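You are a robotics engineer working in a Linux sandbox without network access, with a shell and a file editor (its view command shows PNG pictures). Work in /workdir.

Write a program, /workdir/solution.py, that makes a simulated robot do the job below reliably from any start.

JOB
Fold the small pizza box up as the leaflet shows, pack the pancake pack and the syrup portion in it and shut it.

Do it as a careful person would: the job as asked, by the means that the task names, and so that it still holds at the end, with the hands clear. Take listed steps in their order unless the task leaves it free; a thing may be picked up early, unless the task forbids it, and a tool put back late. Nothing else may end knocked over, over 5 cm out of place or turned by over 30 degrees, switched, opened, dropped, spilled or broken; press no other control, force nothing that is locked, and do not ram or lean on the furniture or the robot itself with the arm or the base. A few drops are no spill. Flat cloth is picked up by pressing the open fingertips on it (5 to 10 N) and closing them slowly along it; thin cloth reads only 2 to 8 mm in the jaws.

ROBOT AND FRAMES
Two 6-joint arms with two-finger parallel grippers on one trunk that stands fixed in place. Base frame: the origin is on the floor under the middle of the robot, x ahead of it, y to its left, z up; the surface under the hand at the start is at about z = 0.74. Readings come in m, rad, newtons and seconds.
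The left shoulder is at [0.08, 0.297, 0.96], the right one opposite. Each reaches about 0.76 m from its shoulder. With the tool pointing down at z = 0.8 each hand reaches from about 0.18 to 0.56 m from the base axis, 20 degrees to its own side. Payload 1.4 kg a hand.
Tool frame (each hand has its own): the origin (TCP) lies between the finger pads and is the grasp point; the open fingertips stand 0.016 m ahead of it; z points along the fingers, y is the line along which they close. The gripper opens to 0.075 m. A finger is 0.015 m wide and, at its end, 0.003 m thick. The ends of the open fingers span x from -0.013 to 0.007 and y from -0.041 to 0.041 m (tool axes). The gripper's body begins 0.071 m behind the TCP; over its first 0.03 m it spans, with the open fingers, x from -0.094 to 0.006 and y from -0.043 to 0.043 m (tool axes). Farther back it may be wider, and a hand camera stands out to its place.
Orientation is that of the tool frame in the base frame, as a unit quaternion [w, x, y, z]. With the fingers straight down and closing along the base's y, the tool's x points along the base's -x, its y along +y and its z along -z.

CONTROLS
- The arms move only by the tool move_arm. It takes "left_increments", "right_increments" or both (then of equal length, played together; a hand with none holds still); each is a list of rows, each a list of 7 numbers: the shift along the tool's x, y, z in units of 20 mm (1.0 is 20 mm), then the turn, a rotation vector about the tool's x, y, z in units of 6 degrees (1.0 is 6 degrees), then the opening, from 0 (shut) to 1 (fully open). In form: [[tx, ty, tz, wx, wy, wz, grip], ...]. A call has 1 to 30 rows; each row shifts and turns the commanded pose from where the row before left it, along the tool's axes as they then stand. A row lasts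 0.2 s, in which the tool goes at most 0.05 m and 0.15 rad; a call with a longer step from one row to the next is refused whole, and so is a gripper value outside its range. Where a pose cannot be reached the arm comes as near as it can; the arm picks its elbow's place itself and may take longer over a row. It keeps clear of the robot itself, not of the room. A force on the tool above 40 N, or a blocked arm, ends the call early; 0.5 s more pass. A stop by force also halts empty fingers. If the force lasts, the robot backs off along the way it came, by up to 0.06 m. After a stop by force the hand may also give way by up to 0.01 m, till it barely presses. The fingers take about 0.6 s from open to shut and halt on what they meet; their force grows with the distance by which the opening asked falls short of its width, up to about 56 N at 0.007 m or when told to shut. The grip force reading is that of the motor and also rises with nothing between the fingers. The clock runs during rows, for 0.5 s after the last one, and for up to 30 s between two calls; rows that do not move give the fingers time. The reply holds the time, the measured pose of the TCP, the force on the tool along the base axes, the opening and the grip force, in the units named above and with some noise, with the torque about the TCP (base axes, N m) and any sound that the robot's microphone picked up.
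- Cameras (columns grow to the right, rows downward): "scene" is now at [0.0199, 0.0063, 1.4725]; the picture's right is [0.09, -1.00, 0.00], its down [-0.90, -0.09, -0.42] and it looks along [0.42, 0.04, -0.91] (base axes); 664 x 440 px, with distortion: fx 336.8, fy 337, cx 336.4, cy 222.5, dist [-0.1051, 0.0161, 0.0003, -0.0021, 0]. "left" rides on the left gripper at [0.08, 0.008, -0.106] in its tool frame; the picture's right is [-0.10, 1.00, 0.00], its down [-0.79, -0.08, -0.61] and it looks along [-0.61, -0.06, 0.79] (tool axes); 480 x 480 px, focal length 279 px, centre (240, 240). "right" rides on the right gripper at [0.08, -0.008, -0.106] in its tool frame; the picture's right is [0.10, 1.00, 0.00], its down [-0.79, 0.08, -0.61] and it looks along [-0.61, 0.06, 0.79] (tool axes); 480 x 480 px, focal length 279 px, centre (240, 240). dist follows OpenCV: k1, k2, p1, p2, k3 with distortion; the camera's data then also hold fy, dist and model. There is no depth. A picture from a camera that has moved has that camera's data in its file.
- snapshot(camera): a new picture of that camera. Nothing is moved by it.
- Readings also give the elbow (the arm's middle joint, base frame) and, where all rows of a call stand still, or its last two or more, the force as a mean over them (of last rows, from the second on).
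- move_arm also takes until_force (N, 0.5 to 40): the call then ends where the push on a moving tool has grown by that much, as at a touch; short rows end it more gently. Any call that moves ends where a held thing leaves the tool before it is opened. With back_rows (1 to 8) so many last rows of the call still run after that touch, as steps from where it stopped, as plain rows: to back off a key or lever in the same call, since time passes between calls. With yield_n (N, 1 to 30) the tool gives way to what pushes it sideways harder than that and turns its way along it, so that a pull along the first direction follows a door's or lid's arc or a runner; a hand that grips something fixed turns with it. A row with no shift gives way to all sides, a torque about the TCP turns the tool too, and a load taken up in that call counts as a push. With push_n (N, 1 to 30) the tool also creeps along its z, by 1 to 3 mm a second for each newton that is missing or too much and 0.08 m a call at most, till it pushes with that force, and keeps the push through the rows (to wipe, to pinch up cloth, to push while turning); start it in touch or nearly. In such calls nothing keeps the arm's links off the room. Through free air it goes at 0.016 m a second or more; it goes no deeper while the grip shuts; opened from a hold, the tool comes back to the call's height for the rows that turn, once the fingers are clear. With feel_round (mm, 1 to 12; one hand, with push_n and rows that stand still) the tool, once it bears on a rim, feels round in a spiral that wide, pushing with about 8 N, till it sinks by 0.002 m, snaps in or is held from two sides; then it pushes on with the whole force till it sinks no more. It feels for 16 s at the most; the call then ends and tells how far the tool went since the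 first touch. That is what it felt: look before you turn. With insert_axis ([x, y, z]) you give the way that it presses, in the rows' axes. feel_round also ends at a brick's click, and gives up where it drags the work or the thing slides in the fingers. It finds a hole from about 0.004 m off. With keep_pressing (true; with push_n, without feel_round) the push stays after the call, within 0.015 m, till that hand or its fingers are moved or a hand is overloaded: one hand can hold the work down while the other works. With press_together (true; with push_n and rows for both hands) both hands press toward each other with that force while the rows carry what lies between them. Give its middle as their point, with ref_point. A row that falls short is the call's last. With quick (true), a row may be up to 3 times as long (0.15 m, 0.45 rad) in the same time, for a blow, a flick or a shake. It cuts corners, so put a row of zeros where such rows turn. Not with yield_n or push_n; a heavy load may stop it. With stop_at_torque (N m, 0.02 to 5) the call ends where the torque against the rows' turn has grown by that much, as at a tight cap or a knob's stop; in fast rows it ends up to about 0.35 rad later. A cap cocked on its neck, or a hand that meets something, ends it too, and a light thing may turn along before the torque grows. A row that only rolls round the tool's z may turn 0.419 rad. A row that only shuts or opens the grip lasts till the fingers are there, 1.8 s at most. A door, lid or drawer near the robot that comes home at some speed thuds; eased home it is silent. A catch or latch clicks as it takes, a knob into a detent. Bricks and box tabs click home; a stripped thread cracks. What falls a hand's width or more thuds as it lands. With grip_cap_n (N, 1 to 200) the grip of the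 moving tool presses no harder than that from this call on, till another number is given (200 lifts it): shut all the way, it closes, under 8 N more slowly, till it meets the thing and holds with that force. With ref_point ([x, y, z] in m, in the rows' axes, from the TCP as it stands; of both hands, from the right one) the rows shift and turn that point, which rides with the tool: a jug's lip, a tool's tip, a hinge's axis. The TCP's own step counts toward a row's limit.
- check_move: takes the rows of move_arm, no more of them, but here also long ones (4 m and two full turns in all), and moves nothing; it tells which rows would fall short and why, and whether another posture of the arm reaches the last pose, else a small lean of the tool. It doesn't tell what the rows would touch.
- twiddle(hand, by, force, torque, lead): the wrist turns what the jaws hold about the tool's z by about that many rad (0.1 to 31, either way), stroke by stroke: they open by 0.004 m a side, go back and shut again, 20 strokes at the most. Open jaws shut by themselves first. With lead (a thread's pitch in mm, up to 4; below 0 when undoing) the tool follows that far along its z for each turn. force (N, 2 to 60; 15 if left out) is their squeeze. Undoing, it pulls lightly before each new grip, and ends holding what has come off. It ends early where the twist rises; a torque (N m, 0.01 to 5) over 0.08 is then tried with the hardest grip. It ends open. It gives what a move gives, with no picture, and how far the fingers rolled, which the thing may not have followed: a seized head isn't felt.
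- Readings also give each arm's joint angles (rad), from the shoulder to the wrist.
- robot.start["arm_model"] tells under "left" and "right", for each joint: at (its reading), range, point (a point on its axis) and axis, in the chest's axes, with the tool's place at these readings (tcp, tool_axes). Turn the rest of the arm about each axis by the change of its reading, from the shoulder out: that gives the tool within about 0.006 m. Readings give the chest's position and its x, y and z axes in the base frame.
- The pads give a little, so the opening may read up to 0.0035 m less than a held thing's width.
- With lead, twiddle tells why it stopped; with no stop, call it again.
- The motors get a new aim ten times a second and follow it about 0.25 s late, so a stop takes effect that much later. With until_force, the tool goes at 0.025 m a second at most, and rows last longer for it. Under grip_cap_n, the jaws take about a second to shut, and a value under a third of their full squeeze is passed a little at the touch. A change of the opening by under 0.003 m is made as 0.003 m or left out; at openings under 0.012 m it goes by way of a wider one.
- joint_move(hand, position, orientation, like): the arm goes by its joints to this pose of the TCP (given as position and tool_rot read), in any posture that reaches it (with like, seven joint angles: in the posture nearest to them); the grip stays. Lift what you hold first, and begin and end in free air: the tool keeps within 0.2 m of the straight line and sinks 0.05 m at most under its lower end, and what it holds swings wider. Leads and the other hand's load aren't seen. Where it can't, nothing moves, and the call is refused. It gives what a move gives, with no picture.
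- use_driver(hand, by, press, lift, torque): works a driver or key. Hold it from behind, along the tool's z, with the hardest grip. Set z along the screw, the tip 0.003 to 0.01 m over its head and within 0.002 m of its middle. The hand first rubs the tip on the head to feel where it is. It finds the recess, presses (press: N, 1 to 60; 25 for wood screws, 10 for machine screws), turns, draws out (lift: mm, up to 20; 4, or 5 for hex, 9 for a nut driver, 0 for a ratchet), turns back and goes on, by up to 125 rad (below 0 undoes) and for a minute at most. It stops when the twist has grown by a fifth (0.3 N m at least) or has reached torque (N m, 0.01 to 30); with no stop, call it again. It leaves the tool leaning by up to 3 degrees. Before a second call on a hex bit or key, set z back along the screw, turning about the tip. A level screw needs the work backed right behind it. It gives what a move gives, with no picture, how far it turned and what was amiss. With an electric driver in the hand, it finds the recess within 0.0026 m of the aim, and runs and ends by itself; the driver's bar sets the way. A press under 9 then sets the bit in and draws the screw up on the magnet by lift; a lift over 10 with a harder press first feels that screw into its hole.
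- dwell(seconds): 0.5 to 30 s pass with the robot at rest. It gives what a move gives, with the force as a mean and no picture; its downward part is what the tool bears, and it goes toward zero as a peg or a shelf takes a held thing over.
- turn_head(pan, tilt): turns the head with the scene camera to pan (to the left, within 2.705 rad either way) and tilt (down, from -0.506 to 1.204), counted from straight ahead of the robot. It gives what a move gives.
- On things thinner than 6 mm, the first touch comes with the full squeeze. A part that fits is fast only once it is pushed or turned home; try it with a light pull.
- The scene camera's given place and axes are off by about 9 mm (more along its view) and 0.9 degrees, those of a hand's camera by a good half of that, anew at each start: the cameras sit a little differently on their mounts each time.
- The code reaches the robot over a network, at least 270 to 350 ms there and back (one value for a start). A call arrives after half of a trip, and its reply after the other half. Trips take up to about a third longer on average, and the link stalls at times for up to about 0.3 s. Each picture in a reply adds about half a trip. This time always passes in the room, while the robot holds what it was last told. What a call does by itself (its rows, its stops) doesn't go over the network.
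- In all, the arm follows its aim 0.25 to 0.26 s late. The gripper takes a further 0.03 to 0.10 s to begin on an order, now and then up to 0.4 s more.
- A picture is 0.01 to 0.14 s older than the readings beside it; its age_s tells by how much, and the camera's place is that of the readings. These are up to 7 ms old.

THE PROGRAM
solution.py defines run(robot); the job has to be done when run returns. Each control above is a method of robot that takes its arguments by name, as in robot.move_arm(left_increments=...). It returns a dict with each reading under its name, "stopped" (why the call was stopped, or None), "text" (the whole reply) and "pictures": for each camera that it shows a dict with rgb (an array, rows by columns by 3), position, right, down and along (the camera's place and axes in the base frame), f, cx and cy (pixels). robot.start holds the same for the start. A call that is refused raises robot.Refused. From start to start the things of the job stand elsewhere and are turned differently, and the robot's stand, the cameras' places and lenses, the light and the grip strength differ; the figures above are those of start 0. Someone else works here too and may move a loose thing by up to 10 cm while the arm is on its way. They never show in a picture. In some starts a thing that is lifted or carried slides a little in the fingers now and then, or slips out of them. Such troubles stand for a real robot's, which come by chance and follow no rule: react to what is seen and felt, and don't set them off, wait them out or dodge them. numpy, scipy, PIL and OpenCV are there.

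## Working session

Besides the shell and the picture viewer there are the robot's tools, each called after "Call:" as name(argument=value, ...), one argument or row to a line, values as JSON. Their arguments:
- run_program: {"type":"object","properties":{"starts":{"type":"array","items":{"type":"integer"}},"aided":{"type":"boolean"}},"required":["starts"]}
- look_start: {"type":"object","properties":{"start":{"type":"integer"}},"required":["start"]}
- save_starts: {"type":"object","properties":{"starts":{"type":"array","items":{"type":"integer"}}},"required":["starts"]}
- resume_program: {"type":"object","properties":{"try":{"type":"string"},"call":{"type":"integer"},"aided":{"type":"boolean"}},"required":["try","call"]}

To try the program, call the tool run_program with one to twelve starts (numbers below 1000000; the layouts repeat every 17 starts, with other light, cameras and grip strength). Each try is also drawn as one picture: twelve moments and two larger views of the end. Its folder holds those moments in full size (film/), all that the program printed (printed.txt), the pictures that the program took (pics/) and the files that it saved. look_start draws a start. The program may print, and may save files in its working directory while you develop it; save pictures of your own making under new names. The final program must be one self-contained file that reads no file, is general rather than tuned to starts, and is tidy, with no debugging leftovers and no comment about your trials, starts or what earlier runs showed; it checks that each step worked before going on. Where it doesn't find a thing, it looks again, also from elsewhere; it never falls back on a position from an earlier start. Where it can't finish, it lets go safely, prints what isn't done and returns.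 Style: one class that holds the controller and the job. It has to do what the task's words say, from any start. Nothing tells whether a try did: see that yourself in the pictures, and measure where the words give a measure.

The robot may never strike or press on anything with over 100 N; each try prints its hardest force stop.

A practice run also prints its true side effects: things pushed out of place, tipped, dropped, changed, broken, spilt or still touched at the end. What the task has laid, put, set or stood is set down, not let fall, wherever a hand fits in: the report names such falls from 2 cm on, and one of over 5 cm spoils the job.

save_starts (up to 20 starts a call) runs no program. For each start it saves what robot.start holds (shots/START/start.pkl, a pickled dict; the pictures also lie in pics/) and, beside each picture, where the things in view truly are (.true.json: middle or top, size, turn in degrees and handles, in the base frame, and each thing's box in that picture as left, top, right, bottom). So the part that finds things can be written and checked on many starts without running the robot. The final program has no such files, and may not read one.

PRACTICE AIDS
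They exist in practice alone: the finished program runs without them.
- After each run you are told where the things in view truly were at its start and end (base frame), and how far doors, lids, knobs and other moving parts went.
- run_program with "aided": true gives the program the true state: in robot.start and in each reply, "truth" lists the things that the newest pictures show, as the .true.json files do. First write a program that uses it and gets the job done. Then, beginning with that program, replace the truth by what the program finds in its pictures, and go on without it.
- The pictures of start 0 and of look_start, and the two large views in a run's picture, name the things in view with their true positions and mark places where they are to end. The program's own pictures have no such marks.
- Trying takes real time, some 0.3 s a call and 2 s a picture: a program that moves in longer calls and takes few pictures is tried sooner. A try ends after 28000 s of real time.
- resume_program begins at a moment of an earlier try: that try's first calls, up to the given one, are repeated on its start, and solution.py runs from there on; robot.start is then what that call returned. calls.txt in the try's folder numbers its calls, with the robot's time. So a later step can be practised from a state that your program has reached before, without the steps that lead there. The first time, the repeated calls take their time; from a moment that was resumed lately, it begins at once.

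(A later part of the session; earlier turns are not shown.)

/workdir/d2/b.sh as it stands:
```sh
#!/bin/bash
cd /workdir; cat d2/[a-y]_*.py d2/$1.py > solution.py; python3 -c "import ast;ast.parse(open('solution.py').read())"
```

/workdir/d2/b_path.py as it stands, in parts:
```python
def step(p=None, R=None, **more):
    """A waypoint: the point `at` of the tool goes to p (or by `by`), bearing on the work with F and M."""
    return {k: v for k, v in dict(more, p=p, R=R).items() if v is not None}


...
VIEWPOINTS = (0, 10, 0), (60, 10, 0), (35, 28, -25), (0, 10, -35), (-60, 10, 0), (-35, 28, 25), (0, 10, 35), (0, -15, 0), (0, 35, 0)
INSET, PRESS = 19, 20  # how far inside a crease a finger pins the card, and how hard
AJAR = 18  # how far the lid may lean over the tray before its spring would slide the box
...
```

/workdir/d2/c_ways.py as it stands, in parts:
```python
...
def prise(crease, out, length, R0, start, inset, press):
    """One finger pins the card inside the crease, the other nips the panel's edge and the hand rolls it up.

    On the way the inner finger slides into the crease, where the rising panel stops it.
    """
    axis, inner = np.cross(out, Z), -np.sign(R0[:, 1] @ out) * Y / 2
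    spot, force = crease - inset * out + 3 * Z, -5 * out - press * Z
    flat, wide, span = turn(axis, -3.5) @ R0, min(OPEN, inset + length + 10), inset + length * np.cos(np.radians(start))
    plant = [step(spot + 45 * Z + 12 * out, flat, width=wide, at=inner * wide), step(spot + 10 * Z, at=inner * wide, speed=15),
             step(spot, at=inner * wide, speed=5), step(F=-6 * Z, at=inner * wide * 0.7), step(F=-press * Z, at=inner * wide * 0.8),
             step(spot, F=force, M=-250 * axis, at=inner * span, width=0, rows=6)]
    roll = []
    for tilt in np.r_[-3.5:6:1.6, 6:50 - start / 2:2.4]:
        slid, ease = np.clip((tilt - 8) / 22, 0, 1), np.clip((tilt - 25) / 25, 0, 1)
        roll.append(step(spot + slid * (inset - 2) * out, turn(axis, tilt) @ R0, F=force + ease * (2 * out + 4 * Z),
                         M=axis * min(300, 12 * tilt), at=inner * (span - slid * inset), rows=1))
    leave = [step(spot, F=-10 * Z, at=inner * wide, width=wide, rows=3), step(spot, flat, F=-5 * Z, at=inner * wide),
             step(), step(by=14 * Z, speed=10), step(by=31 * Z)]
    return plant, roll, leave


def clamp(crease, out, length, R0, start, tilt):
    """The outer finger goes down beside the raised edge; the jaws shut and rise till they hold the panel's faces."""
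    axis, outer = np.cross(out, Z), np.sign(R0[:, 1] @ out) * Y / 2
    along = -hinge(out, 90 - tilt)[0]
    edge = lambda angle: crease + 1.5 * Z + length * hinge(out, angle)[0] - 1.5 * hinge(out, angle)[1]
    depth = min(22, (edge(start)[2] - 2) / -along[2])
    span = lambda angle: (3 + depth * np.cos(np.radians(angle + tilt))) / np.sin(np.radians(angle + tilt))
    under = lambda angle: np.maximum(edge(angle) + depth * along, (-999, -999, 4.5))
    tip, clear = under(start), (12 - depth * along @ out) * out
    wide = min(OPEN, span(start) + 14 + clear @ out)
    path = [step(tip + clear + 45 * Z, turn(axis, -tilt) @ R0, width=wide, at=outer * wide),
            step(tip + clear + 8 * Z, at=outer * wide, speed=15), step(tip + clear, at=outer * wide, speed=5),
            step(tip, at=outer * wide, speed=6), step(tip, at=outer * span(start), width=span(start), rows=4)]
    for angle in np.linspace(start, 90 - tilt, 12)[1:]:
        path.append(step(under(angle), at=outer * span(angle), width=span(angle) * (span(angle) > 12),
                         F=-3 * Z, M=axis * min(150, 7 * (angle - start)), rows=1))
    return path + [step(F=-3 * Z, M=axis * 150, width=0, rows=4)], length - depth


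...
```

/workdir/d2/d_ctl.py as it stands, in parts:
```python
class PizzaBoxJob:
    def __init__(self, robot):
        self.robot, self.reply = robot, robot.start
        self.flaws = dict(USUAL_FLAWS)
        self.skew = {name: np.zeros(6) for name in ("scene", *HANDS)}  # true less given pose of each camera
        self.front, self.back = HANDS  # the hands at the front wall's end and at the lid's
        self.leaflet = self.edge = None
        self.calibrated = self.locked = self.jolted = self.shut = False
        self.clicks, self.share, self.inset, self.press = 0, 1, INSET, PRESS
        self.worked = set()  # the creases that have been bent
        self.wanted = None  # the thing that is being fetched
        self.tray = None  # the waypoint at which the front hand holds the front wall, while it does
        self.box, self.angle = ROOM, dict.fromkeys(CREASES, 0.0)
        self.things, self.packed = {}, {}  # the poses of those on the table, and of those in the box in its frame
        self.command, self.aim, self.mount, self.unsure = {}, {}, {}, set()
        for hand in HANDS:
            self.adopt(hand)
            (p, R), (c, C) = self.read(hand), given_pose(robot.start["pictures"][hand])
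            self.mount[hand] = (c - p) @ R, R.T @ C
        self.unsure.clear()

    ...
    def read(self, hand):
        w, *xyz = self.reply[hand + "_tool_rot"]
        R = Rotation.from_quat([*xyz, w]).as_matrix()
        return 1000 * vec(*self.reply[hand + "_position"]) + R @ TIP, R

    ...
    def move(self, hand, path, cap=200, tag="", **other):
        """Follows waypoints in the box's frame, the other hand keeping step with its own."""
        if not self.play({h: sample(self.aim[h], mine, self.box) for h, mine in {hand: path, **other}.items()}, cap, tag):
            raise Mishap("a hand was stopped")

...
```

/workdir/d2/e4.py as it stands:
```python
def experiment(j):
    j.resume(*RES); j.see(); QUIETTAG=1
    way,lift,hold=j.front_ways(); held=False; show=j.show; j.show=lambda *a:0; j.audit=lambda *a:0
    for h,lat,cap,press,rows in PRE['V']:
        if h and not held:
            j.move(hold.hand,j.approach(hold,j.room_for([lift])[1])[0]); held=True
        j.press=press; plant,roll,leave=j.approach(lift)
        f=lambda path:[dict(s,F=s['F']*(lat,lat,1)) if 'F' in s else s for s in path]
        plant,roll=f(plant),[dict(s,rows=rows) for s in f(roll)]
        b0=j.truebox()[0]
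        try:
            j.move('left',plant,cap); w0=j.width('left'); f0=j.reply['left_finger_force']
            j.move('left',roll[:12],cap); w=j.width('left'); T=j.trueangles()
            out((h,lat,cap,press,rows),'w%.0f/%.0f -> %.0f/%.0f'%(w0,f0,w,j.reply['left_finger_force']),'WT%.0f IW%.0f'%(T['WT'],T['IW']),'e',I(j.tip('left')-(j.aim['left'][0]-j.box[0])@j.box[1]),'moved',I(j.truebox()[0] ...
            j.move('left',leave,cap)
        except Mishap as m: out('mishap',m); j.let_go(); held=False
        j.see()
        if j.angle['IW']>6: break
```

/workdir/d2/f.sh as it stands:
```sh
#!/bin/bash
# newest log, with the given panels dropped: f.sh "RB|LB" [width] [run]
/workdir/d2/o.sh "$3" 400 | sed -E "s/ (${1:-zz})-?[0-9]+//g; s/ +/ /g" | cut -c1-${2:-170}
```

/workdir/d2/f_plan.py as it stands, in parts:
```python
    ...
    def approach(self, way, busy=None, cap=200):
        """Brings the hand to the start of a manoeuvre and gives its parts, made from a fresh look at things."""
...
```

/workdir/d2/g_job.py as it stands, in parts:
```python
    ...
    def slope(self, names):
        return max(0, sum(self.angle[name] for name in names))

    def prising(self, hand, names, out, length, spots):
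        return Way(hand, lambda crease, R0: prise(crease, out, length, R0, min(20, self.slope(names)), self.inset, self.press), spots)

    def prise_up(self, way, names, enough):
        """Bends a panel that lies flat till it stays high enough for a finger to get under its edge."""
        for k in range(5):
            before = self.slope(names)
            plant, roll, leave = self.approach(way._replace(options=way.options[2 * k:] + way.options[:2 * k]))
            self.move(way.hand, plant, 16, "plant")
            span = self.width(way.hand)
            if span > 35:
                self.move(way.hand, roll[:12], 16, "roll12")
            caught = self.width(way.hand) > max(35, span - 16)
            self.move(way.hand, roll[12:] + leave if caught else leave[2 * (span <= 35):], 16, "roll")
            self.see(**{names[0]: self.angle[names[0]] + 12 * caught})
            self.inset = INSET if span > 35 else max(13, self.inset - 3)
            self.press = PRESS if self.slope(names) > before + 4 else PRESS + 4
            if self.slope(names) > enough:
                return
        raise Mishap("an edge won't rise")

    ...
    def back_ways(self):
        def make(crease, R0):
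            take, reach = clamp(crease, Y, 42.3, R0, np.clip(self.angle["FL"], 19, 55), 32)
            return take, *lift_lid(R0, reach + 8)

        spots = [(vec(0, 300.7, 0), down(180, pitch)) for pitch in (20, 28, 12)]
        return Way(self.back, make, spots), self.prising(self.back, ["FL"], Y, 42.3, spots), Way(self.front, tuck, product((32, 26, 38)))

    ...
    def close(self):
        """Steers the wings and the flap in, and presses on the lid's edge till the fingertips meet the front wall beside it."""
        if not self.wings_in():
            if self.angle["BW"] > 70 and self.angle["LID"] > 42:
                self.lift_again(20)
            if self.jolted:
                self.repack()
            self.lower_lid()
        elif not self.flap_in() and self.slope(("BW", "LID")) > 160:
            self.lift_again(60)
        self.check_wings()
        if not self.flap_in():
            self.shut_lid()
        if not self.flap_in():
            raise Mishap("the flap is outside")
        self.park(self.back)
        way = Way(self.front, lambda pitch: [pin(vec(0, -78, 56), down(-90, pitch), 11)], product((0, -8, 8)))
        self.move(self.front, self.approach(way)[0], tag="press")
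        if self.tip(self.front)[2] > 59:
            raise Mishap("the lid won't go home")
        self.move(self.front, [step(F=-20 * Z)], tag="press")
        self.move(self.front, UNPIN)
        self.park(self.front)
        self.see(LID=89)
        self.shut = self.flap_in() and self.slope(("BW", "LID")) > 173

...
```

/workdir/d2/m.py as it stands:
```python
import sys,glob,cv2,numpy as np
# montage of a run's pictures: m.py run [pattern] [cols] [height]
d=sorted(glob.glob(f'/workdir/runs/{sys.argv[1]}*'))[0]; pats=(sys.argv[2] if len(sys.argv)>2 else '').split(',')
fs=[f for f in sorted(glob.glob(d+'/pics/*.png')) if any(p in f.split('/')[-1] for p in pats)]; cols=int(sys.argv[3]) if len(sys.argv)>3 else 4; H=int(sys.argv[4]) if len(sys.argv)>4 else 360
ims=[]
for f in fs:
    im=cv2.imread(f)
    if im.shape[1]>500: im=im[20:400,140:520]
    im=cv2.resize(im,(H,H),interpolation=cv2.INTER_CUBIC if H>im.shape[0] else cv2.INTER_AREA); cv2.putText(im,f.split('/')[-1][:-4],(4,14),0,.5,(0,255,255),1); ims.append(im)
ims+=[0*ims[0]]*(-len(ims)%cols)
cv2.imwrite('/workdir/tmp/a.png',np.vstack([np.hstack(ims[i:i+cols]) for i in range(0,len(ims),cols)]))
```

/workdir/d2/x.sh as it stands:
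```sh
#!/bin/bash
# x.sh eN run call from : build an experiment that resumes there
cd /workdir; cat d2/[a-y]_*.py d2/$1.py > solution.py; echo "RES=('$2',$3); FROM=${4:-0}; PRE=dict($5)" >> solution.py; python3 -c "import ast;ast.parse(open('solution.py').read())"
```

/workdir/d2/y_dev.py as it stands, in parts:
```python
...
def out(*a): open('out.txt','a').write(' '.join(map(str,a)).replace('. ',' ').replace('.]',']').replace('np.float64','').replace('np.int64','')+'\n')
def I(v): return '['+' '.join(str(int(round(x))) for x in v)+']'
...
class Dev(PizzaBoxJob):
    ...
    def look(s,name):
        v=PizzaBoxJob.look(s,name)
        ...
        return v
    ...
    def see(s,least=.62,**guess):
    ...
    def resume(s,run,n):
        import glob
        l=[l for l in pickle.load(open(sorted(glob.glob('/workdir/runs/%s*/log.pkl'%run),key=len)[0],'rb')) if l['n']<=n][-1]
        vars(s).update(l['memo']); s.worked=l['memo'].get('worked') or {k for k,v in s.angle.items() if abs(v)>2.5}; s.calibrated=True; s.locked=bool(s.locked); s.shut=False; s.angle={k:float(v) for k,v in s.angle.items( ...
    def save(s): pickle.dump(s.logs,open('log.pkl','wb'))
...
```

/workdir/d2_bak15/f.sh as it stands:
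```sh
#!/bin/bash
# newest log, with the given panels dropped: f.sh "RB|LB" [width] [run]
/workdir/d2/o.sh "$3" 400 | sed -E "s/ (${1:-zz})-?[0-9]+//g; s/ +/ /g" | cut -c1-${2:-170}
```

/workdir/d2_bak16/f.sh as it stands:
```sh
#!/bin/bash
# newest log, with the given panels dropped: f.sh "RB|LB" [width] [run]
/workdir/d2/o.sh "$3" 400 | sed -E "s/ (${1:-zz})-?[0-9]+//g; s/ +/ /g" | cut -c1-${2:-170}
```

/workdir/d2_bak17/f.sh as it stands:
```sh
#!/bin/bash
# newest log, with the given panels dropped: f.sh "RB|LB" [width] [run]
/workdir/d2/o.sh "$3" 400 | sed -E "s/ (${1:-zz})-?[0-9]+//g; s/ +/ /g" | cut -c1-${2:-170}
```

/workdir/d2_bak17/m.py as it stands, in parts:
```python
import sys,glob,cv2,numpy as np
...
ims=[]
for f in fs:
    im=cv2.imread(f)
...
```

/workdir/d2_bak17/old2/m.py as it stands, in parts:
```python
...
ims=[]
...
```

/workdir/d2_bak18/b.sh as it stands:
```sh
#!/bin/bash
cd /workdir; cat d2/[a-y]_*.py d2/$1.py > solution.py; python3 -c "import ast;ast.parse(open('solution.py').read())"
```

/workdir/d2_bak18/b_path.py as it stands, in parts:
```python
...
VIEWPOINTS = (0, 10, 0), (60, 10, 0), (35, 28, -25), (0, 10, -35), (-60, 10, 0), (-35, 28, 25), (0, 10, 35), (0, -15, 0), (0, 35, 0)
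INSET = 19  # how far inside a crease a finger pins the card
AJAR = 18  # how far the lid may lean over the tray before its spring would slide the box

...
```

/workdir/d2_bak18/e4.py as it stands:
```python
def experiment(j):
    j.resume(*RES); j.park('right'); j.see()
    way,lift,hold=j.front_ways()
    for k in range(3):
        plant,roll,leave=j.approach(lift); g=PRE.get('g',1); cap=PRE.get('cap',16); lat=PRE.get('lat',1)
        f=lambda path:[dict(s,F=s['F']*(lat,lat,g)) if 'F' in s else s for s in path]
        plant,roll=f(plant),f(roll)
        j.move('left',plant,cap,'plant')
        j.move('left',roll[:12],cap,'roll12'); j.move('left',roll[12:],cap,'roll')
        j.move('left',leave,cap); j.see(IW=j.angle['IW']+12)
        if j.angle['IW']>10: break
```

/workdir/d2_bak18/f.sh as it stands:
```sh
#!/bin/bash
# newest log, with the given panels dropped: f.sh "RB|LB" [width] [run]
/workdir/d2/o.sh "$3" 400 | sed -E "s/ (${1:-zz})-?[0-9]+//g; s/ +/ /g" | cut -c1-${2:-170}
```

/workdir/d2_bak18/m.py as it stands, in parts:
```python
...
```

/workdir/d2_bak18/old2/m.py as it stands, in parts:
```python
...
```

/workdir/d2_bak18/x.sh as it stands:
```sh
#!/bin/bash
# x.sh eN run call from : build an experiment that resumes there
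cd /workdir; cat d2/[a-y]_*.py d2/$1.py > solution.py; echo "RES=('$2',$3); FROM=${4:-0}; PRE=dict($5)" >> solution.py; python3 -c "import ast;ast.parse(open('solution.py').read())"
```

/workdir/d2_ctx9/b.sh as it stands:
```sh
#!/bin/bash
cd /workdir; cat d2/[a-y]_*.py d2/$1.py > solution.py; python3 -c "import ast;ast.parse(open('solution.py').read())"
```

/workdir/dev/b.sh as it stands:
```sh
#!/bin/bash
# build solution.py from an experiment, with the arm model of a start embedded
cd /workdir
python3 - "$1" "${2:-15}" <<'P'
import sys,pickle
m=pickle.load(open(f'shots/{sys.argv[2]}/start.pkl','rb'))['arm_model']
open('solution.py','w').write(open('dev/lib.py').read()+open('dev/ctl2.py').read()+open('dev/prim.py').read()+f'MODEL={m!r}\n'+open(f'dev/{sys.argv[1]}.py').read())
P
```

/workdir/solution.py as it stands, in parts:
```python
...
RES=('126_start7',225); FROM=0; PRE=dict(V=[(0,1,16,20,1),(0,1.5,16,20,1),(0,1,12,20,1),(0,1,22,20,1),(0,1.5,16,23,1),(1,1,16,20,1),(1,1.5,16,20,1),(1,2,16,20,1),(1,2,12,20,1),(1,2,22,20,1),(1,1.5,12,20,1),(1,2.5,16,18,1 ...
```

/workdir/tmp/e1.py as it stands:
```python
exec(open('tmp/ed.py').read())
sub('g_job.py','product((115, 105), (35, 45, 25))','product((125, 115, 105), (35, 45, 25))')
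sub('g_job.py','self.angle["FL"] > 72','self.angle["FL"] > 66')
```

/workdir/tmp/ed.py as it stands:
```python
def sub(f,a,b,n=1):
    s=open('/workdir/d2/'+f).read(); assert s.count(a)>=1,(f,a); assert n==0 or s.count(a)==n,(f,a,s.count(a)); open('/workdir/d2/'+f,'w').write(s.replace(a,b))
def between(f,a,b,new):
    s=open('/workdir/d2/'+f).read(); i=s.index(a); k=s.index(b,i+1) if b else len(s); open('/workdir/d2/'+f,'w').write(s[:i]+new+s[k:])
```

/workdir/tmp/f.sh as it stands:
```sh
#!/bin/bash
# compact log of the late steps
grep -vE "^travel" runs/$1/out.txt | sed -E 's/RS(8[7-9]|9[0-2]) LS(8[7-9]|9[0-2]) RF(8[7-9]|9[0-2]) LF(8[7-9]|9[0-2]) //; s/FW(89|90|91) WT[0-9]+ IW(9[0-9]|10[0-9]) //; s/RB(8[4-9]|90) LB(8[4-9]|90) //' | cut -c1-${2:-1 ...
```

Call:
resume_program(
  try="126_start7",
  call=225,
  aided=true,
)

```text
start 7: the program ran to its end; ended at 640 s after 9 calls; force stops 1, the hardest at 40 N; side effects: none; picture: runs/127_start7/film.png
truly, at the start (base frame, m): small pizza box middle [0.417, 0.09, 0.741], turned -170.0 degrees; pancake pack middle [0.457, 0.484, 0.751], turned -104.0 degrees; small pizza box inside top [0.417, 0.089, 0.743], turned -170.0 degrees; syrup portion middle [0.323, -0.257, 0.749], turned 85.0 degrees; small pizza box right back ear middle [0.331, -0.038, 0.741], turned to 0.0 degrees (shut 90.0, open 0.0); small pizza box right side middle [0.311, 0.072, 0.741], turned to -0.0 degrees (shut 90.0, open 0.0); small pizza box right lid wing middle [0.36, -0.146, 0.741], turned to 0.0 degrees (shut 90.0, open 0.0); small pizza box right front ear middle [0.292, 0.183, 0.741], turned to -0.0 degrees (shut 90.0, open 0.0); small pizza box inner wall middle [0.388, 0.257, 0.741], turned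 to -0.0 degrees (shut 90.0, open 0.0); small pizza box wall top middle [0.393, 0.229, 0.741], turned to -0.0 degrees (shut 90.0, open 0.0); small pizza box back wall middle [0.436, -0.02, 0.741], turned to -0.0 degrees (shut 90.0, open 0.0); small pizza box front wall middle [0.398, 0.201, 0.741], turned to -0.0 degrees (shut 90.0, open 0.0); small pizza box lid middle [0.454, -0.126, 0.741], turned to 0.0 degrees (shut 90.0, open 0.0); small pizza box left front ear middle [0.503, 0.219, 0.741], turned to -0.0 degrees (shut 90.0, open 0.0); small pizza box left back ear middle [0.541, -0.002, 0.741], turned to 0.0 degrees (shut 90.0, open 0.0); small pizza box lid flap middle [0.472, -0.227, 0.741], turned to 0.0 degrees (shut 90.0, open 0.0)
truly, at the end (base frame, m): small pizza box middle [0.416, 0.149, 0.742], turned 154.0 degrees; pancake pack middle [0.457, 0.484, 0.751], turned -104.0 degrees; syrup portion middle [0.323, -0.257, 0.749], turned 85.0 degrees; small pizza box right front ear middle [0.402, 0.261, 0.774], turned to 67.9 degrees (shut 90.0, open 0.0); small pizza box right side middle [0.337, 0.189, 0.766], turned to 72.6 degrees (shut 90.0, open 0.0); small pizza box inner wall middle [0.492, 0.301, 0.742], turned to 0.1 degrees (shut 90.0, open 0.0); small pizza box wall top middle [0.479, 0.275, 0.742], turned to -0.2 degrees (shut 90.0, open 0.0); small pizza box front wall middle [0.466, 0.25, 0.742], turned to 0.0 degrees (shut 90.0, open 0.0); small pizza box left front ear middle [0.516, 0.206, 0.774], turned to 65.5 degrees (shut 90.0, open 0.0); small pizza box left side middle [0.496, 0.109, 0.766], turned to 72.8 degrees (shut 90.0, open 0.0)
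truly, parts that move: small pizza box right back ear turns from 90 (shut) to 0 (open) degrees: 0 at the start, -2.9 to 75.3 on the way, 62.7 at the end; small pizza box right side turns from 90 (shut) to 0 (open) degrees: -0 at the start, -0 to 137.3 on the way, 72.6 at the end; small pizza box right lid wing turns from 90 (shut) to 0 (open) degrees: 0 at the start, 0 to 0.1 on the way, 0.1 at the end; small pizza box right front ear turns from 90 (shut) to 0 (open) degrees: -0 at the start, -2.8 to 81.8 on the way, 67.9 at the end; small pizza box inner wall turns from 90 (shut) to 0 (open) degrees: -0 at the start, -0 to 0.4 on the way, 0.1 at the end; small pizza box wall top turns from 90 (shut) to 0 (open) degrees: -0 at the start, -0.2 to -0 on the way, -0.2 at the end; small pizza box back wall turns from 90 (shut) to 0 (open) degrees: -0 at the start, -0.8 to 1 on the way, -0 at the end; small pizza box front wall turns from 90 (shut) to 0 (open) degrees: -0 at the start, -0.5 to 0.4 on the way, 0 at the end
```

```bash
cd /workdir; cat runs/127*/out.txt | cut -c1-170
```

```text
  # choose -12
  File "solution.py", line 2053, in run
    try: experiment(j)
         ~~~~~~~~~~^^^
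  File "solution.py", line 2066, in experiment
    j.press=press; plant,roll,leave=j.approach(lift)
                                    ~~~~~~~~~~^^^^^^
  File "solution.py", line 1329, in approach
    raise Mishap("there is no room")
<run_path>.Mishap: there is no room

END robot 620 s, real 3 s, cpu 2 s, calls 228
   see[232] box[416 149] y154 RS73 LS73 RF68 LF66 RB63 LB66 sh0.99 
```

```bash
cd /workdir; sed -i "s/j.resume(\*RES); j.see(); QUIETTAG=1/j.resume(*RES); j.park('right'); j.see()/" d2/e4.py; d2/x.sh e4 126_start7 225 0 "V=[(0,1,16,20,1),(0,1.5,16,20,1),(0,1,12,20,1),(0,1,22,20,1),(0,1.5,16,23,1),(1,1,16,20,1),(1,1.5,16,20,1),(1,2,16,20,1),(1,2,12,20,1),(1,2,22,20,1),(1,1.5,12,20,1),(1,2.5,16,18,1)]"
```

```text
(no output)
```

Call:
resume_program(
  try="126_start7",
  call=225,
  aided=true,
)

```text
start 7: the program ran to its end; ended at 863 s after 97 calls; force stops 0; side effects: none; picture: runs/128_start7/film.png
truly, at the start (base frame, m): small pizza box middle [0.417, 0.09, 0.741], turned -170.0 degrees; pancake pack middle [0.457, 0.484, 0.751], turned -104.0 degrees; small pizza box inside top [0.417, 0.089, 0.743], turned -170.0 degrees; syrup portion middle [0.323, -0.257, 0.749], turned 85.0 degrees; small pizza box right back ear middle [0.331, -0.038, 0.741], turned to 0.0 degrees (shut 90.0, open 0.0); small pizza box right side middle [0.311, 0.072, 0.741], turned to -0.0 degrees (shut 90.0, open 0.0); small pizza box right lid wing middle [0.36, -0.146, 0.741], turned to 0.0 degrees (shut 90.0, open 0.0); small pizza box right front ear middle [0.292, 0.183, 0.741], turned to -0.0 degrees (shut 90.0, open 0.0); small pizza box inner wall middle [0.388, 0.257, 0.741], turned to -0.0 degrees (shut 90.0, open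 0.0); small pizza box wall top middle [0.393, 0.229, 0.741], turned to -0.0 degrees (shut 90.0, open 0.0); small pizza box back wall middle [0.436, -0.02, 0.741], turned to -0.0 degrees (shut 90.0, open 0.0); small pizza box front wall middle [0.398, 0.201, 0.741], turned to -0.0 degrees (shut 90.0, open 0.0); small pizza box lid middle [0.454, -0.126, 0.741], turned to 0.0 degrees (shut 90.0, open 0.0); small pizza box left front ear middle [0.503, 0.219, 0.741], turned to -0.0 degrees (shut 90.0, open 0.0); small pizza box left back ear middle [0.541, -0.002, 0.741], turned to 0.0 degrees (shut 90.0, open 0.0); small pizza box lid flap middle [0.472, -0.227, 0.741], turned to 0.0 degrees (shut 90.0, open 0.0)
truly, at the end (base frame, m): small pizza box middle [0.409, 0.099, 0.741], turned 162.0 degrees; small pizza box inside top [0.409, 0.098, 0.743], turned 162.0 degrees; syrup portion middle [0.323, -0.257, 0.749], turned 85.0 degrees; small pizza box right front ear middle [0.378, 0.209, 0.774], turned to 67.3 degrees (shut 90.0, open 0.0); small pizza box lid flap middle [0.31, -0.207, 0.742], turned to 0.0 degrees (shut 90.0, open 0.0); small pizza box inner wall middle [0.461, 0.261, 0.744], turned to 5.5 degrees (shut 90.0, open 0.0); small pizza box wall top middle [0.453, 0.234, 0.742], turned to 0.7 degrees (shut 90.0, open 0.0); small pizza box front wall middle [0.444, 0.206, 0.742], turned to 0.0 degrees (shut 90.0, open 0.0); small pizza box right side middle [0.324, 0.127, 0.766], turned to 72.2 degrees (shut 90.0, open 0.0); small pizza box left front ear middle [0.499, 0.171, 0.774], turned to 64.5 degrees (shut 90.0, open 0.0); small pizza box lid middle [0.342, -0.109, 0.741], turned to -0.0 degrees (shut 90.0, open 0.0); small pizza box left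 lid wing middle [0.433, -0.142, 0.742], turned to 0.2 degrees (shut 90.0, open 0.0)
truly, parts that move: small pizza box right back ear turns from 90 (shut) to 0 (open) degrees: 0 at the start, 0 to 62.7 on the way, 62.1 at the end; small pizza box right side turns from 90 (shut) to 0 (open) degrees: -0 at the start, -0 to 72.6 on the way, 72.2 at the end; small pizza box right lid wing turns from 90 (shut) to 0 (open) degrees: 0 at the start, 0 to 0.1 on the way, 0.1 at the end; small pizza box right front ear turns from 90 (shut) to 0 (open) degrees: -0 at the start, -0 to 67.9 on the way, 67.3 at the end; small pizza box inner wall turns from 90 (shut) to 0 (open) degrees: -0 at the start, -0.1 to 22.3 on the way, 5.5 at the end; small pizza box wall top turns from 90 (shut) to 0 (open) degrees: -0 at the start, -0.8 to 12.9 on the way, 0.7 at the end; small pizza box back wall turns from 90 (shut) to 0 (open) degrees: -0 at the start, -0.1 to 0.2 on the way, 0 at the end; small pizza box front wall turns from 90 (shut) to 0 (open) degrees: -0 at the start, -0.2 to -0 on the way, 0 at the end
```

```bash
cd /workdir; cat runs/128*/out.txt | cut -c1-170
```

```text
(0, 1, 16, 20, 1) w68/12 -> 43/0 WT0 IW0 e [11 12 -8] moved [3 -3 0]
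(0, 1.5, 16, 20, 1) w68/11 -> 58/9 WT12 IW12 e [8 9 -6] moved [-4 -3 0]
(0, 1, 12, 20, 1) w67/10 -> 63/8 WT13 IW13 e [5 5 -5] moved [1 2 0]
(0, 1, 22, 20, 1) w58/14 -> 39/18 WT5 IW18 e [6 -1 -5] moved [-3 -3 0]
   see[254] box[407 124] y157 RS72 LS73 RF68 LF65 RB62 LB66 IW3 sh0.99 ERR  MOVED15
(0, 1.5, 16, 23, 1) w67/11 -> 50/11 WT7 IW16 e [9 10 -7] moved [2 -12 0]
   see[260] box[410 103] y162 RS72 LS73 RF67 LF65 RB62 LB66 IW4 sh0.99 ERR  MOVED20
(1, 1, 16, 20, 1) w63/12 -> 51/13 WT10 IW16 e [3 0 -4] moved [-1 0 0]
(1, 1.5, 16, 20, 1) w65/11 -> 51/13 WT10 IW17 e [2 1 -4] moved [0 0 0]
(1, 2, 16, 20, 1) w63/9 -> 58/10 WT11 IW17 e [3 6 -5] moved [0 0 0]
(1, 2, 12, 20, 1) w66/9 -> 61/9 WT12 IW17 e [2 7 -5] moved [0 0 0]
(1, 2, 22, 20, 1) w60/14 -> 43/20 WT5 IW22 e [2 -2 -4] moved [0 0 0]
(1, 1.5, 12, 20, 1) w66/9 -> 62/8 WT10 IW19 e [3 6 -4] moved [0 0 0]
(1, 2.5, 16, 18, 1) w64/10 -> 59/10 WT10 IW20 e [2 7 -4] moved [0 -1 0]
END robot 839 s, real 155 s, cpu 28 s, calls 314
   see[319] box[409 99] y162 RS72 LS73 RF67 LF64 RB62 LB56 IW6 sh0.98 
```

```bash
cd /workdir; cat > tmp/e.py <<'EOF'
exec(open('tmp/ed.py').read())
sub('b_path.py','INSET, PRESS = 19, 20  # how far inside a crease a finger pins the card, and how hard','INSET = 19  # how far inside a crease a finger pins the card\nNIPS = (13, 20), (13, 24), (21, 20)  # the squeeze and the press with which an edge is prised up, one after the other till it rises')
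sub('c_ways.py','-5 * out - press * Z\n','-press * (0.3 * out + Z)\n')
sub('g_job.py','self.inset, self.press), spots)','self.inset, NIPS[self.nip][1]), spots)')
sub('g_job.py','self.move(way.hand, plant, 16, "plant")','self.move(way.hand, plant, NIPS[self.nip][0], "plant")')
sub('g_job.py','self.move(way.hand, roll[:12], 16, "roll12")','self.move(way.hand, roll[:12], NIPS[self.nip][0], "roll12")')
sub('g_job.py','self.press = PRESS if self.slope(names) > before + 4 else PRESS + 4','self.nip = 0 if self.slope(names) > before + 4 else (self.nip + 1) % len(NIPS)')
sub('d_ctl.py','self.inset, self.press = 0, 1, INSET, PRESS','self.inset, self.nip = 0, 1, INSET, 0')
sub('y_dev.py',"s.press=l['memo'].get('press',20);","s.nip=l['memo'].get('nip',0);")
EOF
python3 tmp/e.py; cat > d2/e4.py <<'EOF'
def experiment(j):
    j.resume(*RES); j.see()
    way,lift,ears=j.back_ways()
    take,rise,_=j.approach(way); h=way.hand
    out('FL',j.angle['FL'],[ (I(s['p']),round(s.get('width',-1))) for s in take if 'p' in s])
    for a,b in ((0,3),(3,4),(4,5),(5,7),(7,9),(9,12),(12,17)):
        j.move(h,take[a:b],200,'t%d'%b)
        if b in(4,5,7): j.look(h)
EOF
d2/x.sh e4 126_start1 282 0 ""
```

```text
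(no output)
```

Call:
resume_program(
  try="126_start1",
  call=282,
  aided=true,
)

```text
start 1: the program ran to its end; ended at 760 s after 18 calls; force stops 1, the hardest at 40 N; side effects: none; picture: runs/129_start1/film.png
truly, at the start (base frame, m): small pizza box middle [0.297, -0.009, 0.741], turned -164.0 degrees; pancake pack middle [0.425, 0.231, 0.751], turned 146.0 degrees; small pizza box inside top [0.297, -0.011, 0.743], turned -164.0 degrees; syrup portion middle [0.314, -0.401, 0.749], turned -133.0 degrees; small pizza box front wall middle [0.265, 0.099, 0.741], turned to -0.0 degrees (shut 90.0, open 0.0); small pizza box left front ear middle [0.368, 0.129, 0.741], turned to -0.0 degrees (shut 90.0, open 0.0); small pizza box wall top middle [0.257, 0.126, 0.741], turned to -0.0 degrees (shut 90.0, open 0.0); small pizza box left side middle [0.4, 0.021, 0.741], turned to -0.0 degrees (shut 90.0, open 0.0); small pizza box inner wall middle [0.249, 0.154, 0.741], turned to 0.0 degrees (shut 90.0, open 0.0); small pizza box back wall middle [0.328, -0.117, 0.741], turned to -0.0 degrees (shut 90.0, open 0.0); small pizza box right back ear middle [0.225, -0.146, 0.741], turned to 0.0 degrees (shut 90.0, open 0.0); small pizza box lid middle [0.358, -0.22, 0.741], turned to 0.0 degrees (shut 90.0, open 0.0); small pizza box right lid wing middle [0.266, -0.25, 0.741], turned to 0.0 degrees (shut 90.0, open 0.0); small pizza box right side middle [0.194, -0.039, 0.741], turned to 0.0 degrees (shut 90.0, open 0.0); small pizza box left back ear middle [0.431, -0.087, 0.741], turned to 0.0 degrees (shut 90.0, open 0.0); small pizza box left lid wing middle [0.452, -0.196, 0.741], turned to 0.0 degrees (shut 90.0, open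 0.0)
truly, at the end (base frame, m): small pizza box middle [0.375, 0.07, 0.741], turned 171.0 degrees; pancake pack middle [0.425, 0.231, 0.751], turned 146.0 degrees; small pizza box inside top [0.375, 0.068, 0.743], turned 171.0 degrees; syrup portion middle [0.314, -0.401, 0.749], turned -133.0 degrees; small pizza box lid flap middle [0.328, -0.247, 0.747], turned to 16.2 degrees (shut 90.0, open 0.0); small pizza box wall top middle [0.387, 0.153, 0.793], turned to 80.4 degrees (shut 90.0, open 0.0); small pizza box front wall middle [0.388, 0.156, 0.767], turned to 89.5 degrees (shut 90.0, open 0.0); small pizza box inner wall middle [0.387, 0.149, 0.768], turned to 98.6 degrees (shut 90.0, open 0.0); small pizza box lid middle [0.343, -0.147, 0.742], turned to -0.0 degrees (shut 90.0, open 0.0); small pizza box left front ear middle [0.44, 0.145, 0.768], turned to 89.6 degrees (shut 90.0, open 0.0); small pizza box left lid wing middle [0.438, -0.164, 0.742], turned to 0.2 degrees (shut 90.0, open 0.0); small pizza box right side middle [0.294, 0.082, 0.767], turned to 88.8 degrees (shut 90.0, open 0.0)
truly, parts that move: small pizza box front wall turns from 90 (shut) to 0 (open) degrees: -0 at the start, -0.2 to 90.5 on the way, 89.5 at the end; small pizza box left front ear turns from 90 (shut) to 0 (open) degrees: -0 at the start, -2.5 to 112.9 on the way, 89.6 at the end; small pizza box wall top turns from 90 (shut) to 0 (open) degrees: -0 at the start, -1.3 to 86.6 on the way, 80.4 at the end; small pizza box left side turns from 90 (shut) to 0 (open) degrees: -0 at the start, -0 to 137 on the way, 88.8 at the end; small pizza box inner wall turns from 90 (shut) to 0 (open) degrees: 0 at the start, 0 to 109.6 on the way, 98.6 at the end; small pizza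 box back wall turns from 90 (shut) to 0 (open) degrees: -0 at the start, -0.8 to 1.6 on the way, 0 at the end; small pizza box right back ear turns from 90 (shut) to 0 (open) degrees: 0 at the start, -2.8 to 114.2 on the way, 67.1 at the end; small pizza box lid turns from 90 (shut) to 0 (open) degrees: 0 at the start, -0.3 to 0.3 on the way, -0 at the end
```

```bash
cd /workdir; tmp/f.sh 129_start1 330; ls runs/129*/pics | grep png | tr '\n' ' '
```

```text
FL 21.38563969647157 [('[0 353 50]', 50), ('[0 353 12]', -1), ('[0 353 4]', -1), ('[0 332 4]', -1), ('[0 332 4]', 16), ('[0 331 4]', 14), ('[0 330 7]', 13), ('[0 329 9]', 0), ('[0 328 11]', 0), ('[0 326 13]', 0), ('[0 325 15]', 0), ('[0 323 17]', 0), ('[0 322 18]', 0), ('[0 320 20]', 0), ('[0 318 22]', 0), ('[0 316 23]', 0)]
t3[286] r[-2 332 20] e[-2 1 2] F[0 0 0] w50/0 | box[373 39] y171 RB67 LB68 FL21  
t4[287] r[-3 311 18] e[-3 0 0] F[0 -1 0] w50/0 | box[374 40] y171 RB67 LB68 FL21  
t5[289] r[-3 324 10] e[-3 -1 1] F[0 0 -1] w15/0 | box[376 56] y171 RB67 LB67 FL18  
t7[291] r[-2 326 6] e[-2 2 -3] F[0 0 -1] w12/0 | box[376 54] y171 RB67 LB67 FL11  
t9[293] r[1 328 6] e[1 4 -7] F[1 -1 0] | box[375 70] y171 RB67 LB67 FL16  
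t12[294] r[0 328 11] e[0 8 -7] F[1 0 1] | box[375 70] y171 RB67 LB67 FL16  
t17[295] r[1 321 17] e[1 7 -7] F[0 -1 0] | box[375 70] y171 RB67 LB67 FL16  
END robot 748 s, real 13 s, cpu 3 s, calls 295
   see[298] box[375 70] y171 RB67 LB67 FL16 sh0.99 ERR  MOVED30
326_right.png 327_scene.png 328_right.png 332_right.png 334_right.png 336_right.png 341_scene.png 342_right.png 
```

```bash
cd /workdir; python3 d2/m.py 129_start1 328_,332_,334_,336_ 4 400 >/dev/null; ls runs/129_start1/film | head -20
```

```text
00_0s.png
01_32s.png
02_61s.png
03_109s.png
04_145s.png
05_190s.png
06_248s.png
07_320s.png
08_408s.png
09_541s.png
10_676s.png
11_760s.png
```

View /workdir/tmp/a.png

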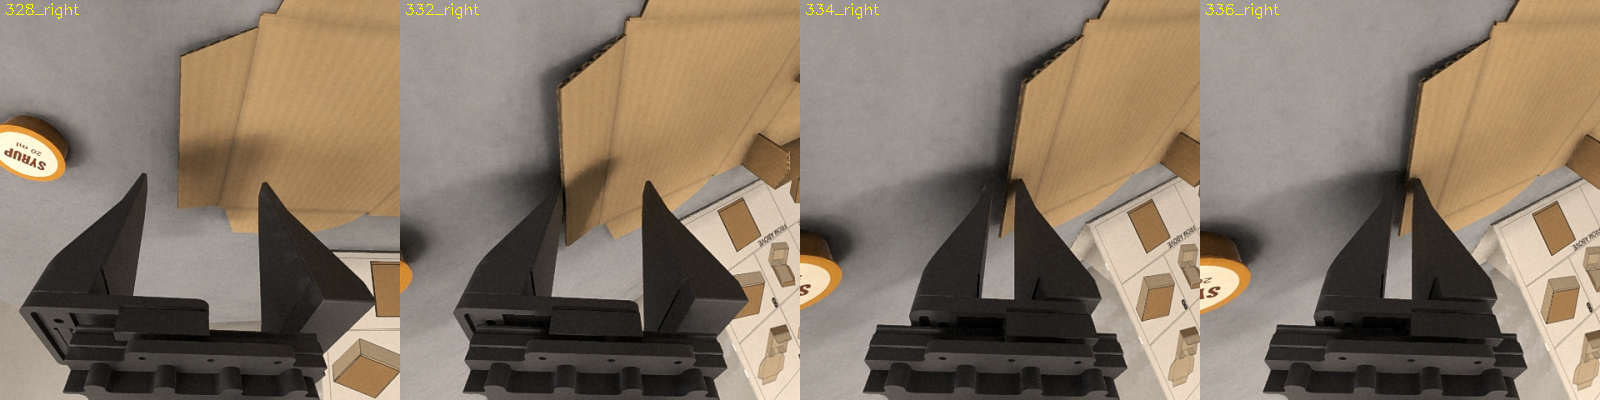

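```bash
cd /workdir; cat > tmp/e.py <<'EOF'
exec(open('tmp/ed.py').read())
sub('c_ways.py','''            step(tip, at=outer * wide, speed=6), step(tip, at=outer * span(start), width=span(start), rows=4)]
''','''            step(tip, at=outer * wide, speed=6)]
    widths = np.r_[np.linspace(wide, span(start), 7), span(start)]
    path += [step(tip, at=outer * coming, width=width, rows=1) for width, coming in zip(widths, widths[1:])]
''')
EOF
python3 tmp/e.py; cat > d2/e4.py <<'EOF'
def experiment(j):
    j.resume(*RES); j.see()
    way,lift,ears=j.back_ways()
    take,rise,_=j.approach(way); h=way.hand
    j.move(h,take,200,'take'); j.look(h); j.move(h,[step(width=40,rows=3),step(by=40*Z)]); j.see(FL=30)
EOF
d2/x.sh e4 126_start1 282 0 ""
```

```text
(no output)
```

Call:
resume_program(
  try="126_start1",
  call=282,
  aided=true,
)

```text
start 1: the program ran to its end; ended at 758 s after 14 calls; force stops 0; side effects: none; picture: runs/130_start1/film.png
truly, at the start (base frame, m): small pizza box middle [0.297, -0.009, 0.741], turned -164.0 degrees; pancake pack middle [0.425, 0.231, 0.751], turned 146.0 degrees; small pizza box inside top [0.297, -0.011, 0.743], turned -164.0 degrees; syrup portion middle [0.314, -0.401, 0.749], turned -133.0 degrees; small pizza box front wall middle [0.265, 0.099, 0.741], turned to -0.0 degrees (shut 90.0, open 0.0); small pizza box left front ear middle [0.368, 0.129, 0.741], turned to -0.0 degrees (shut 90.0, open 0.0); small pizza box wall top middle [0.257, 0.126, 0.741], turned to -0.0 degrees (shut 90.0, open 0.0); small pizza box left side middle [0.4, 0.021, 0.741], turned to -0.0 degrees (shut 90.0, open 0.0); small pizza box inner wall middle [0.249, 0.154, 0.741], turned to 0.0 degrees (shut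 90.0, open 0.0); small pizza box back wall middle [0.328, -0.117, 0.741], turned to -0.0 degrees (shut 90.0, open 0.0); small pizza box right back ear middle [0.225, -0.146, 0.741], turned to 0.0 degrees (shut 90.0, open 0.0); small pizza box lid middle [0.358, -0.22, 0.741], turned to 0.0 degrees (shut 90.0, open 0.0); small pizza box right lid wing middle [0.266, -0.25, 0.741], turned to 0.0 degrees (shut 90.0, open 0.0); small pizza box right side middle [0.194, -0.039, 0.741], turned to 0.0 degrees (shut 90.0, open 0.0); small pizza box left back ear middle [0.431, -0.087, 0.741], turned to 0.0 degrees (shut 90.0, open 0.0); small pizza box left lid wing middle [0.452, -0.196, 0.741], turned to 0.0 degrees (shut 90.0, open 0.0)
truly, at the end (base frame, m): pancake pack middle [0.425, 0.231, 0.751], turned 146.0 degrees; syrup portion middle [0.314, -0.401, 0.749], turned -133.0 degrees; small pizza box lid flap middle [0.328, -0.265, 0.751], turned to 27.0 degrees (shut 90.0, open 0.0); small pizza box lid middle [0.341, -0.165, 0.741], turned to -0.0 degrees (shut 90.0, open 0.0); small pizza box left lid wing middle [0.437, -0.182, 0.742], turned to 0.2 degrees (shut 90.0, open 0.0)
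truly, parts that move: small pizza box front wall turns from 90 (shut) to 0 (open) degrees: -0 at the start, -0 to 89.5 on the way, 89.5 at the end; small pizza box left front ear turns from 90 (shut) to 0 (open) degrees: -0 at the start, -0 to 89.6 on the way, 89.6 at the end; small pizza box wall top turns from 90 (shut) to 0 (open) degrees: -0 at the start, -0 to 80.4 on the way, 80.4 at the end; small pizza box left side turns from 90 (shut) to 0 (open) degrees: -0 at the start, -0 to 88.8 on the way, 88.8 at the end; small pizza box inner wall turns from 90 (shut) to 0 (open) degrees: 0 at the start, 0 to 98.6 on the way, 98.6 at the end; small pizza box back wall turns from 90 (shut) to 0 (open) degrees: -0 at the start, -0 to -0 on the way, 0 at the end; small pizza box right back ear turns from 90 (shut) to 0 (open) degrees: 0 at the start, 0 to 67.3 on the way, 67.2 at the end; small pizza box lid turns from 90 (shut) to 0 (open) degrees: 0 at the start, 0 to 0 on the way, -0 at the end
```

```bash
cd /workdir; tmp/f.sh 130_start1 230
```

```text
take[287] r[0 312 27] e[0 -3 4] F[-1 -1 -7] w2/53 | box[370 50] y172 RB67 LB67 FL53  
   see[291] box[371 52] y172 RB67 LB67 FL27 sh0.99 ERR  MOVED12
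END robot 745 s, real 14 s, cpu 4 s, calls 291
   see[294] box[371 52] y172 RB67 LB67 FL27 sh0.99 
```

```bash
cd /workdir; for s in 0 5 12 13 16 1 7 15; do tmp/f.sh 126_start$s 170 | grep -A1 "^press" | tail -3 | sed -E 's/box\[[0-9 -]+\] y[0-9-]+//' | tr '\n' '|' | cut -c1-330; echo; done; d2/b.sh e1
```

```text
press[447] l[-2 -80 52] e[-2 -2 -4] F[-1 0 -8] |  BW88 LID92 RW88 LW88 FL88  |press[448] l[-1 -80 51] e[-1 -2 -5] F[1 0 -17] |  BW88 LID92 RW88 LW88 FL87  |   see[451]  BW88 LID92 RW88 LW88 FL87 sh0.98 ERR FL-5|

press[435] l[-1 -79 52] e[-1 -1 -4] F[-2 0 -8] |  BW89 LID91 RW88 LW88 FL89  |press[436] l[-1 -80 51] e[-1 -2 -5] F[1 0 -18] |  BW89 LID91 RW88 LW88 FL88  |   see[439]  BW89 LID91 RW88 LW88 FL88 sh0.98 ERR FL-9|

press[449] l[0 -81 54] e[0 -3 -2] F[2 -1 -10] |  BW88 LID90 RW88 LW88 FL89  |press[450] l[0 -81 52] e[0 -3 -4] F[0 0 -19] |  BW88 LID90 RW88 LW88 FL88  |   see[454]  BW87 LID90 RW88 LW88 FL88 sh0.98 |

press[441] l[2 -80 55] e[2 -2 -1] F[1 0 -8] |  BW90 LID90 RW88 LW88 FL90  |press[442] l[3 -80 53] e[3 -2 -3] F[1 0 -15] |  BW90 LID90 RW88 LW88 FL90  |   see[446]  BW90 LID90 RW88 LW88 FL90 sh0.99 ERR RW-5 FL-6|

press[519] l[1 -81 52] e[1 -3 -4] F[0 0 -11] |  BW88 LID91 RW88 LW88 FL88  |press[520] l[2 -80 51] e[2 -2 -5] F[-1 -1 -19] |  BW88 LID92 RW88 LW88 FL87  |   see[523]  BW88 LID92 RW88 LW88 FL87 sh0.99 |

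press[504] l[-2 -80 57] e[-2 -2 1] F[-1 0 -10] |  BW90 LID89 RW88 LW88 FL91  |press[505] l[-1 -81 55] e[-1 -3 -1] F[-2 -1 -18] |  BW90 LID90 RW88 LW88 FL89  |   see[509]  BW90 LID90 RW88 LW88 FL89 sh0.98 ERR RW-8 FL-11|

press[638] l[2 -79 53] e[2 -1 -3] F[0 -1 -9] |  BW88 LID91 RW88 LW88 FL88  |press[639] l[3 -81 51] e[3 -3 -5] F[2 -2 -17] |  BW88 LID91 RW88 LW88 FL88  |   see[643]  BW88 LID91 RW88 LW88 FL88 sh1.00 |

press[626] l[-1 -78 52] e[-1 0 -4] F[3 0 -9] |  BW89 LID91 RW88 LW88 FL89  |press[627] l[0 -78 50] e[0 0 -6] F[2 0 -18] |  BW89 LID91 RW88 LW88 FL88  |   see[630]  BW89 LID91 RW88 LW88 FL88 sh0.99 ERR LID+5 FL-9|
```

```bash
cd /workdir; sed -i 's/pin(vec(0, -78, 56)/pin(vec(0, -74, 56)/' d2/g_job.py; d2/b.sh e1
```

```text
(no output)
```

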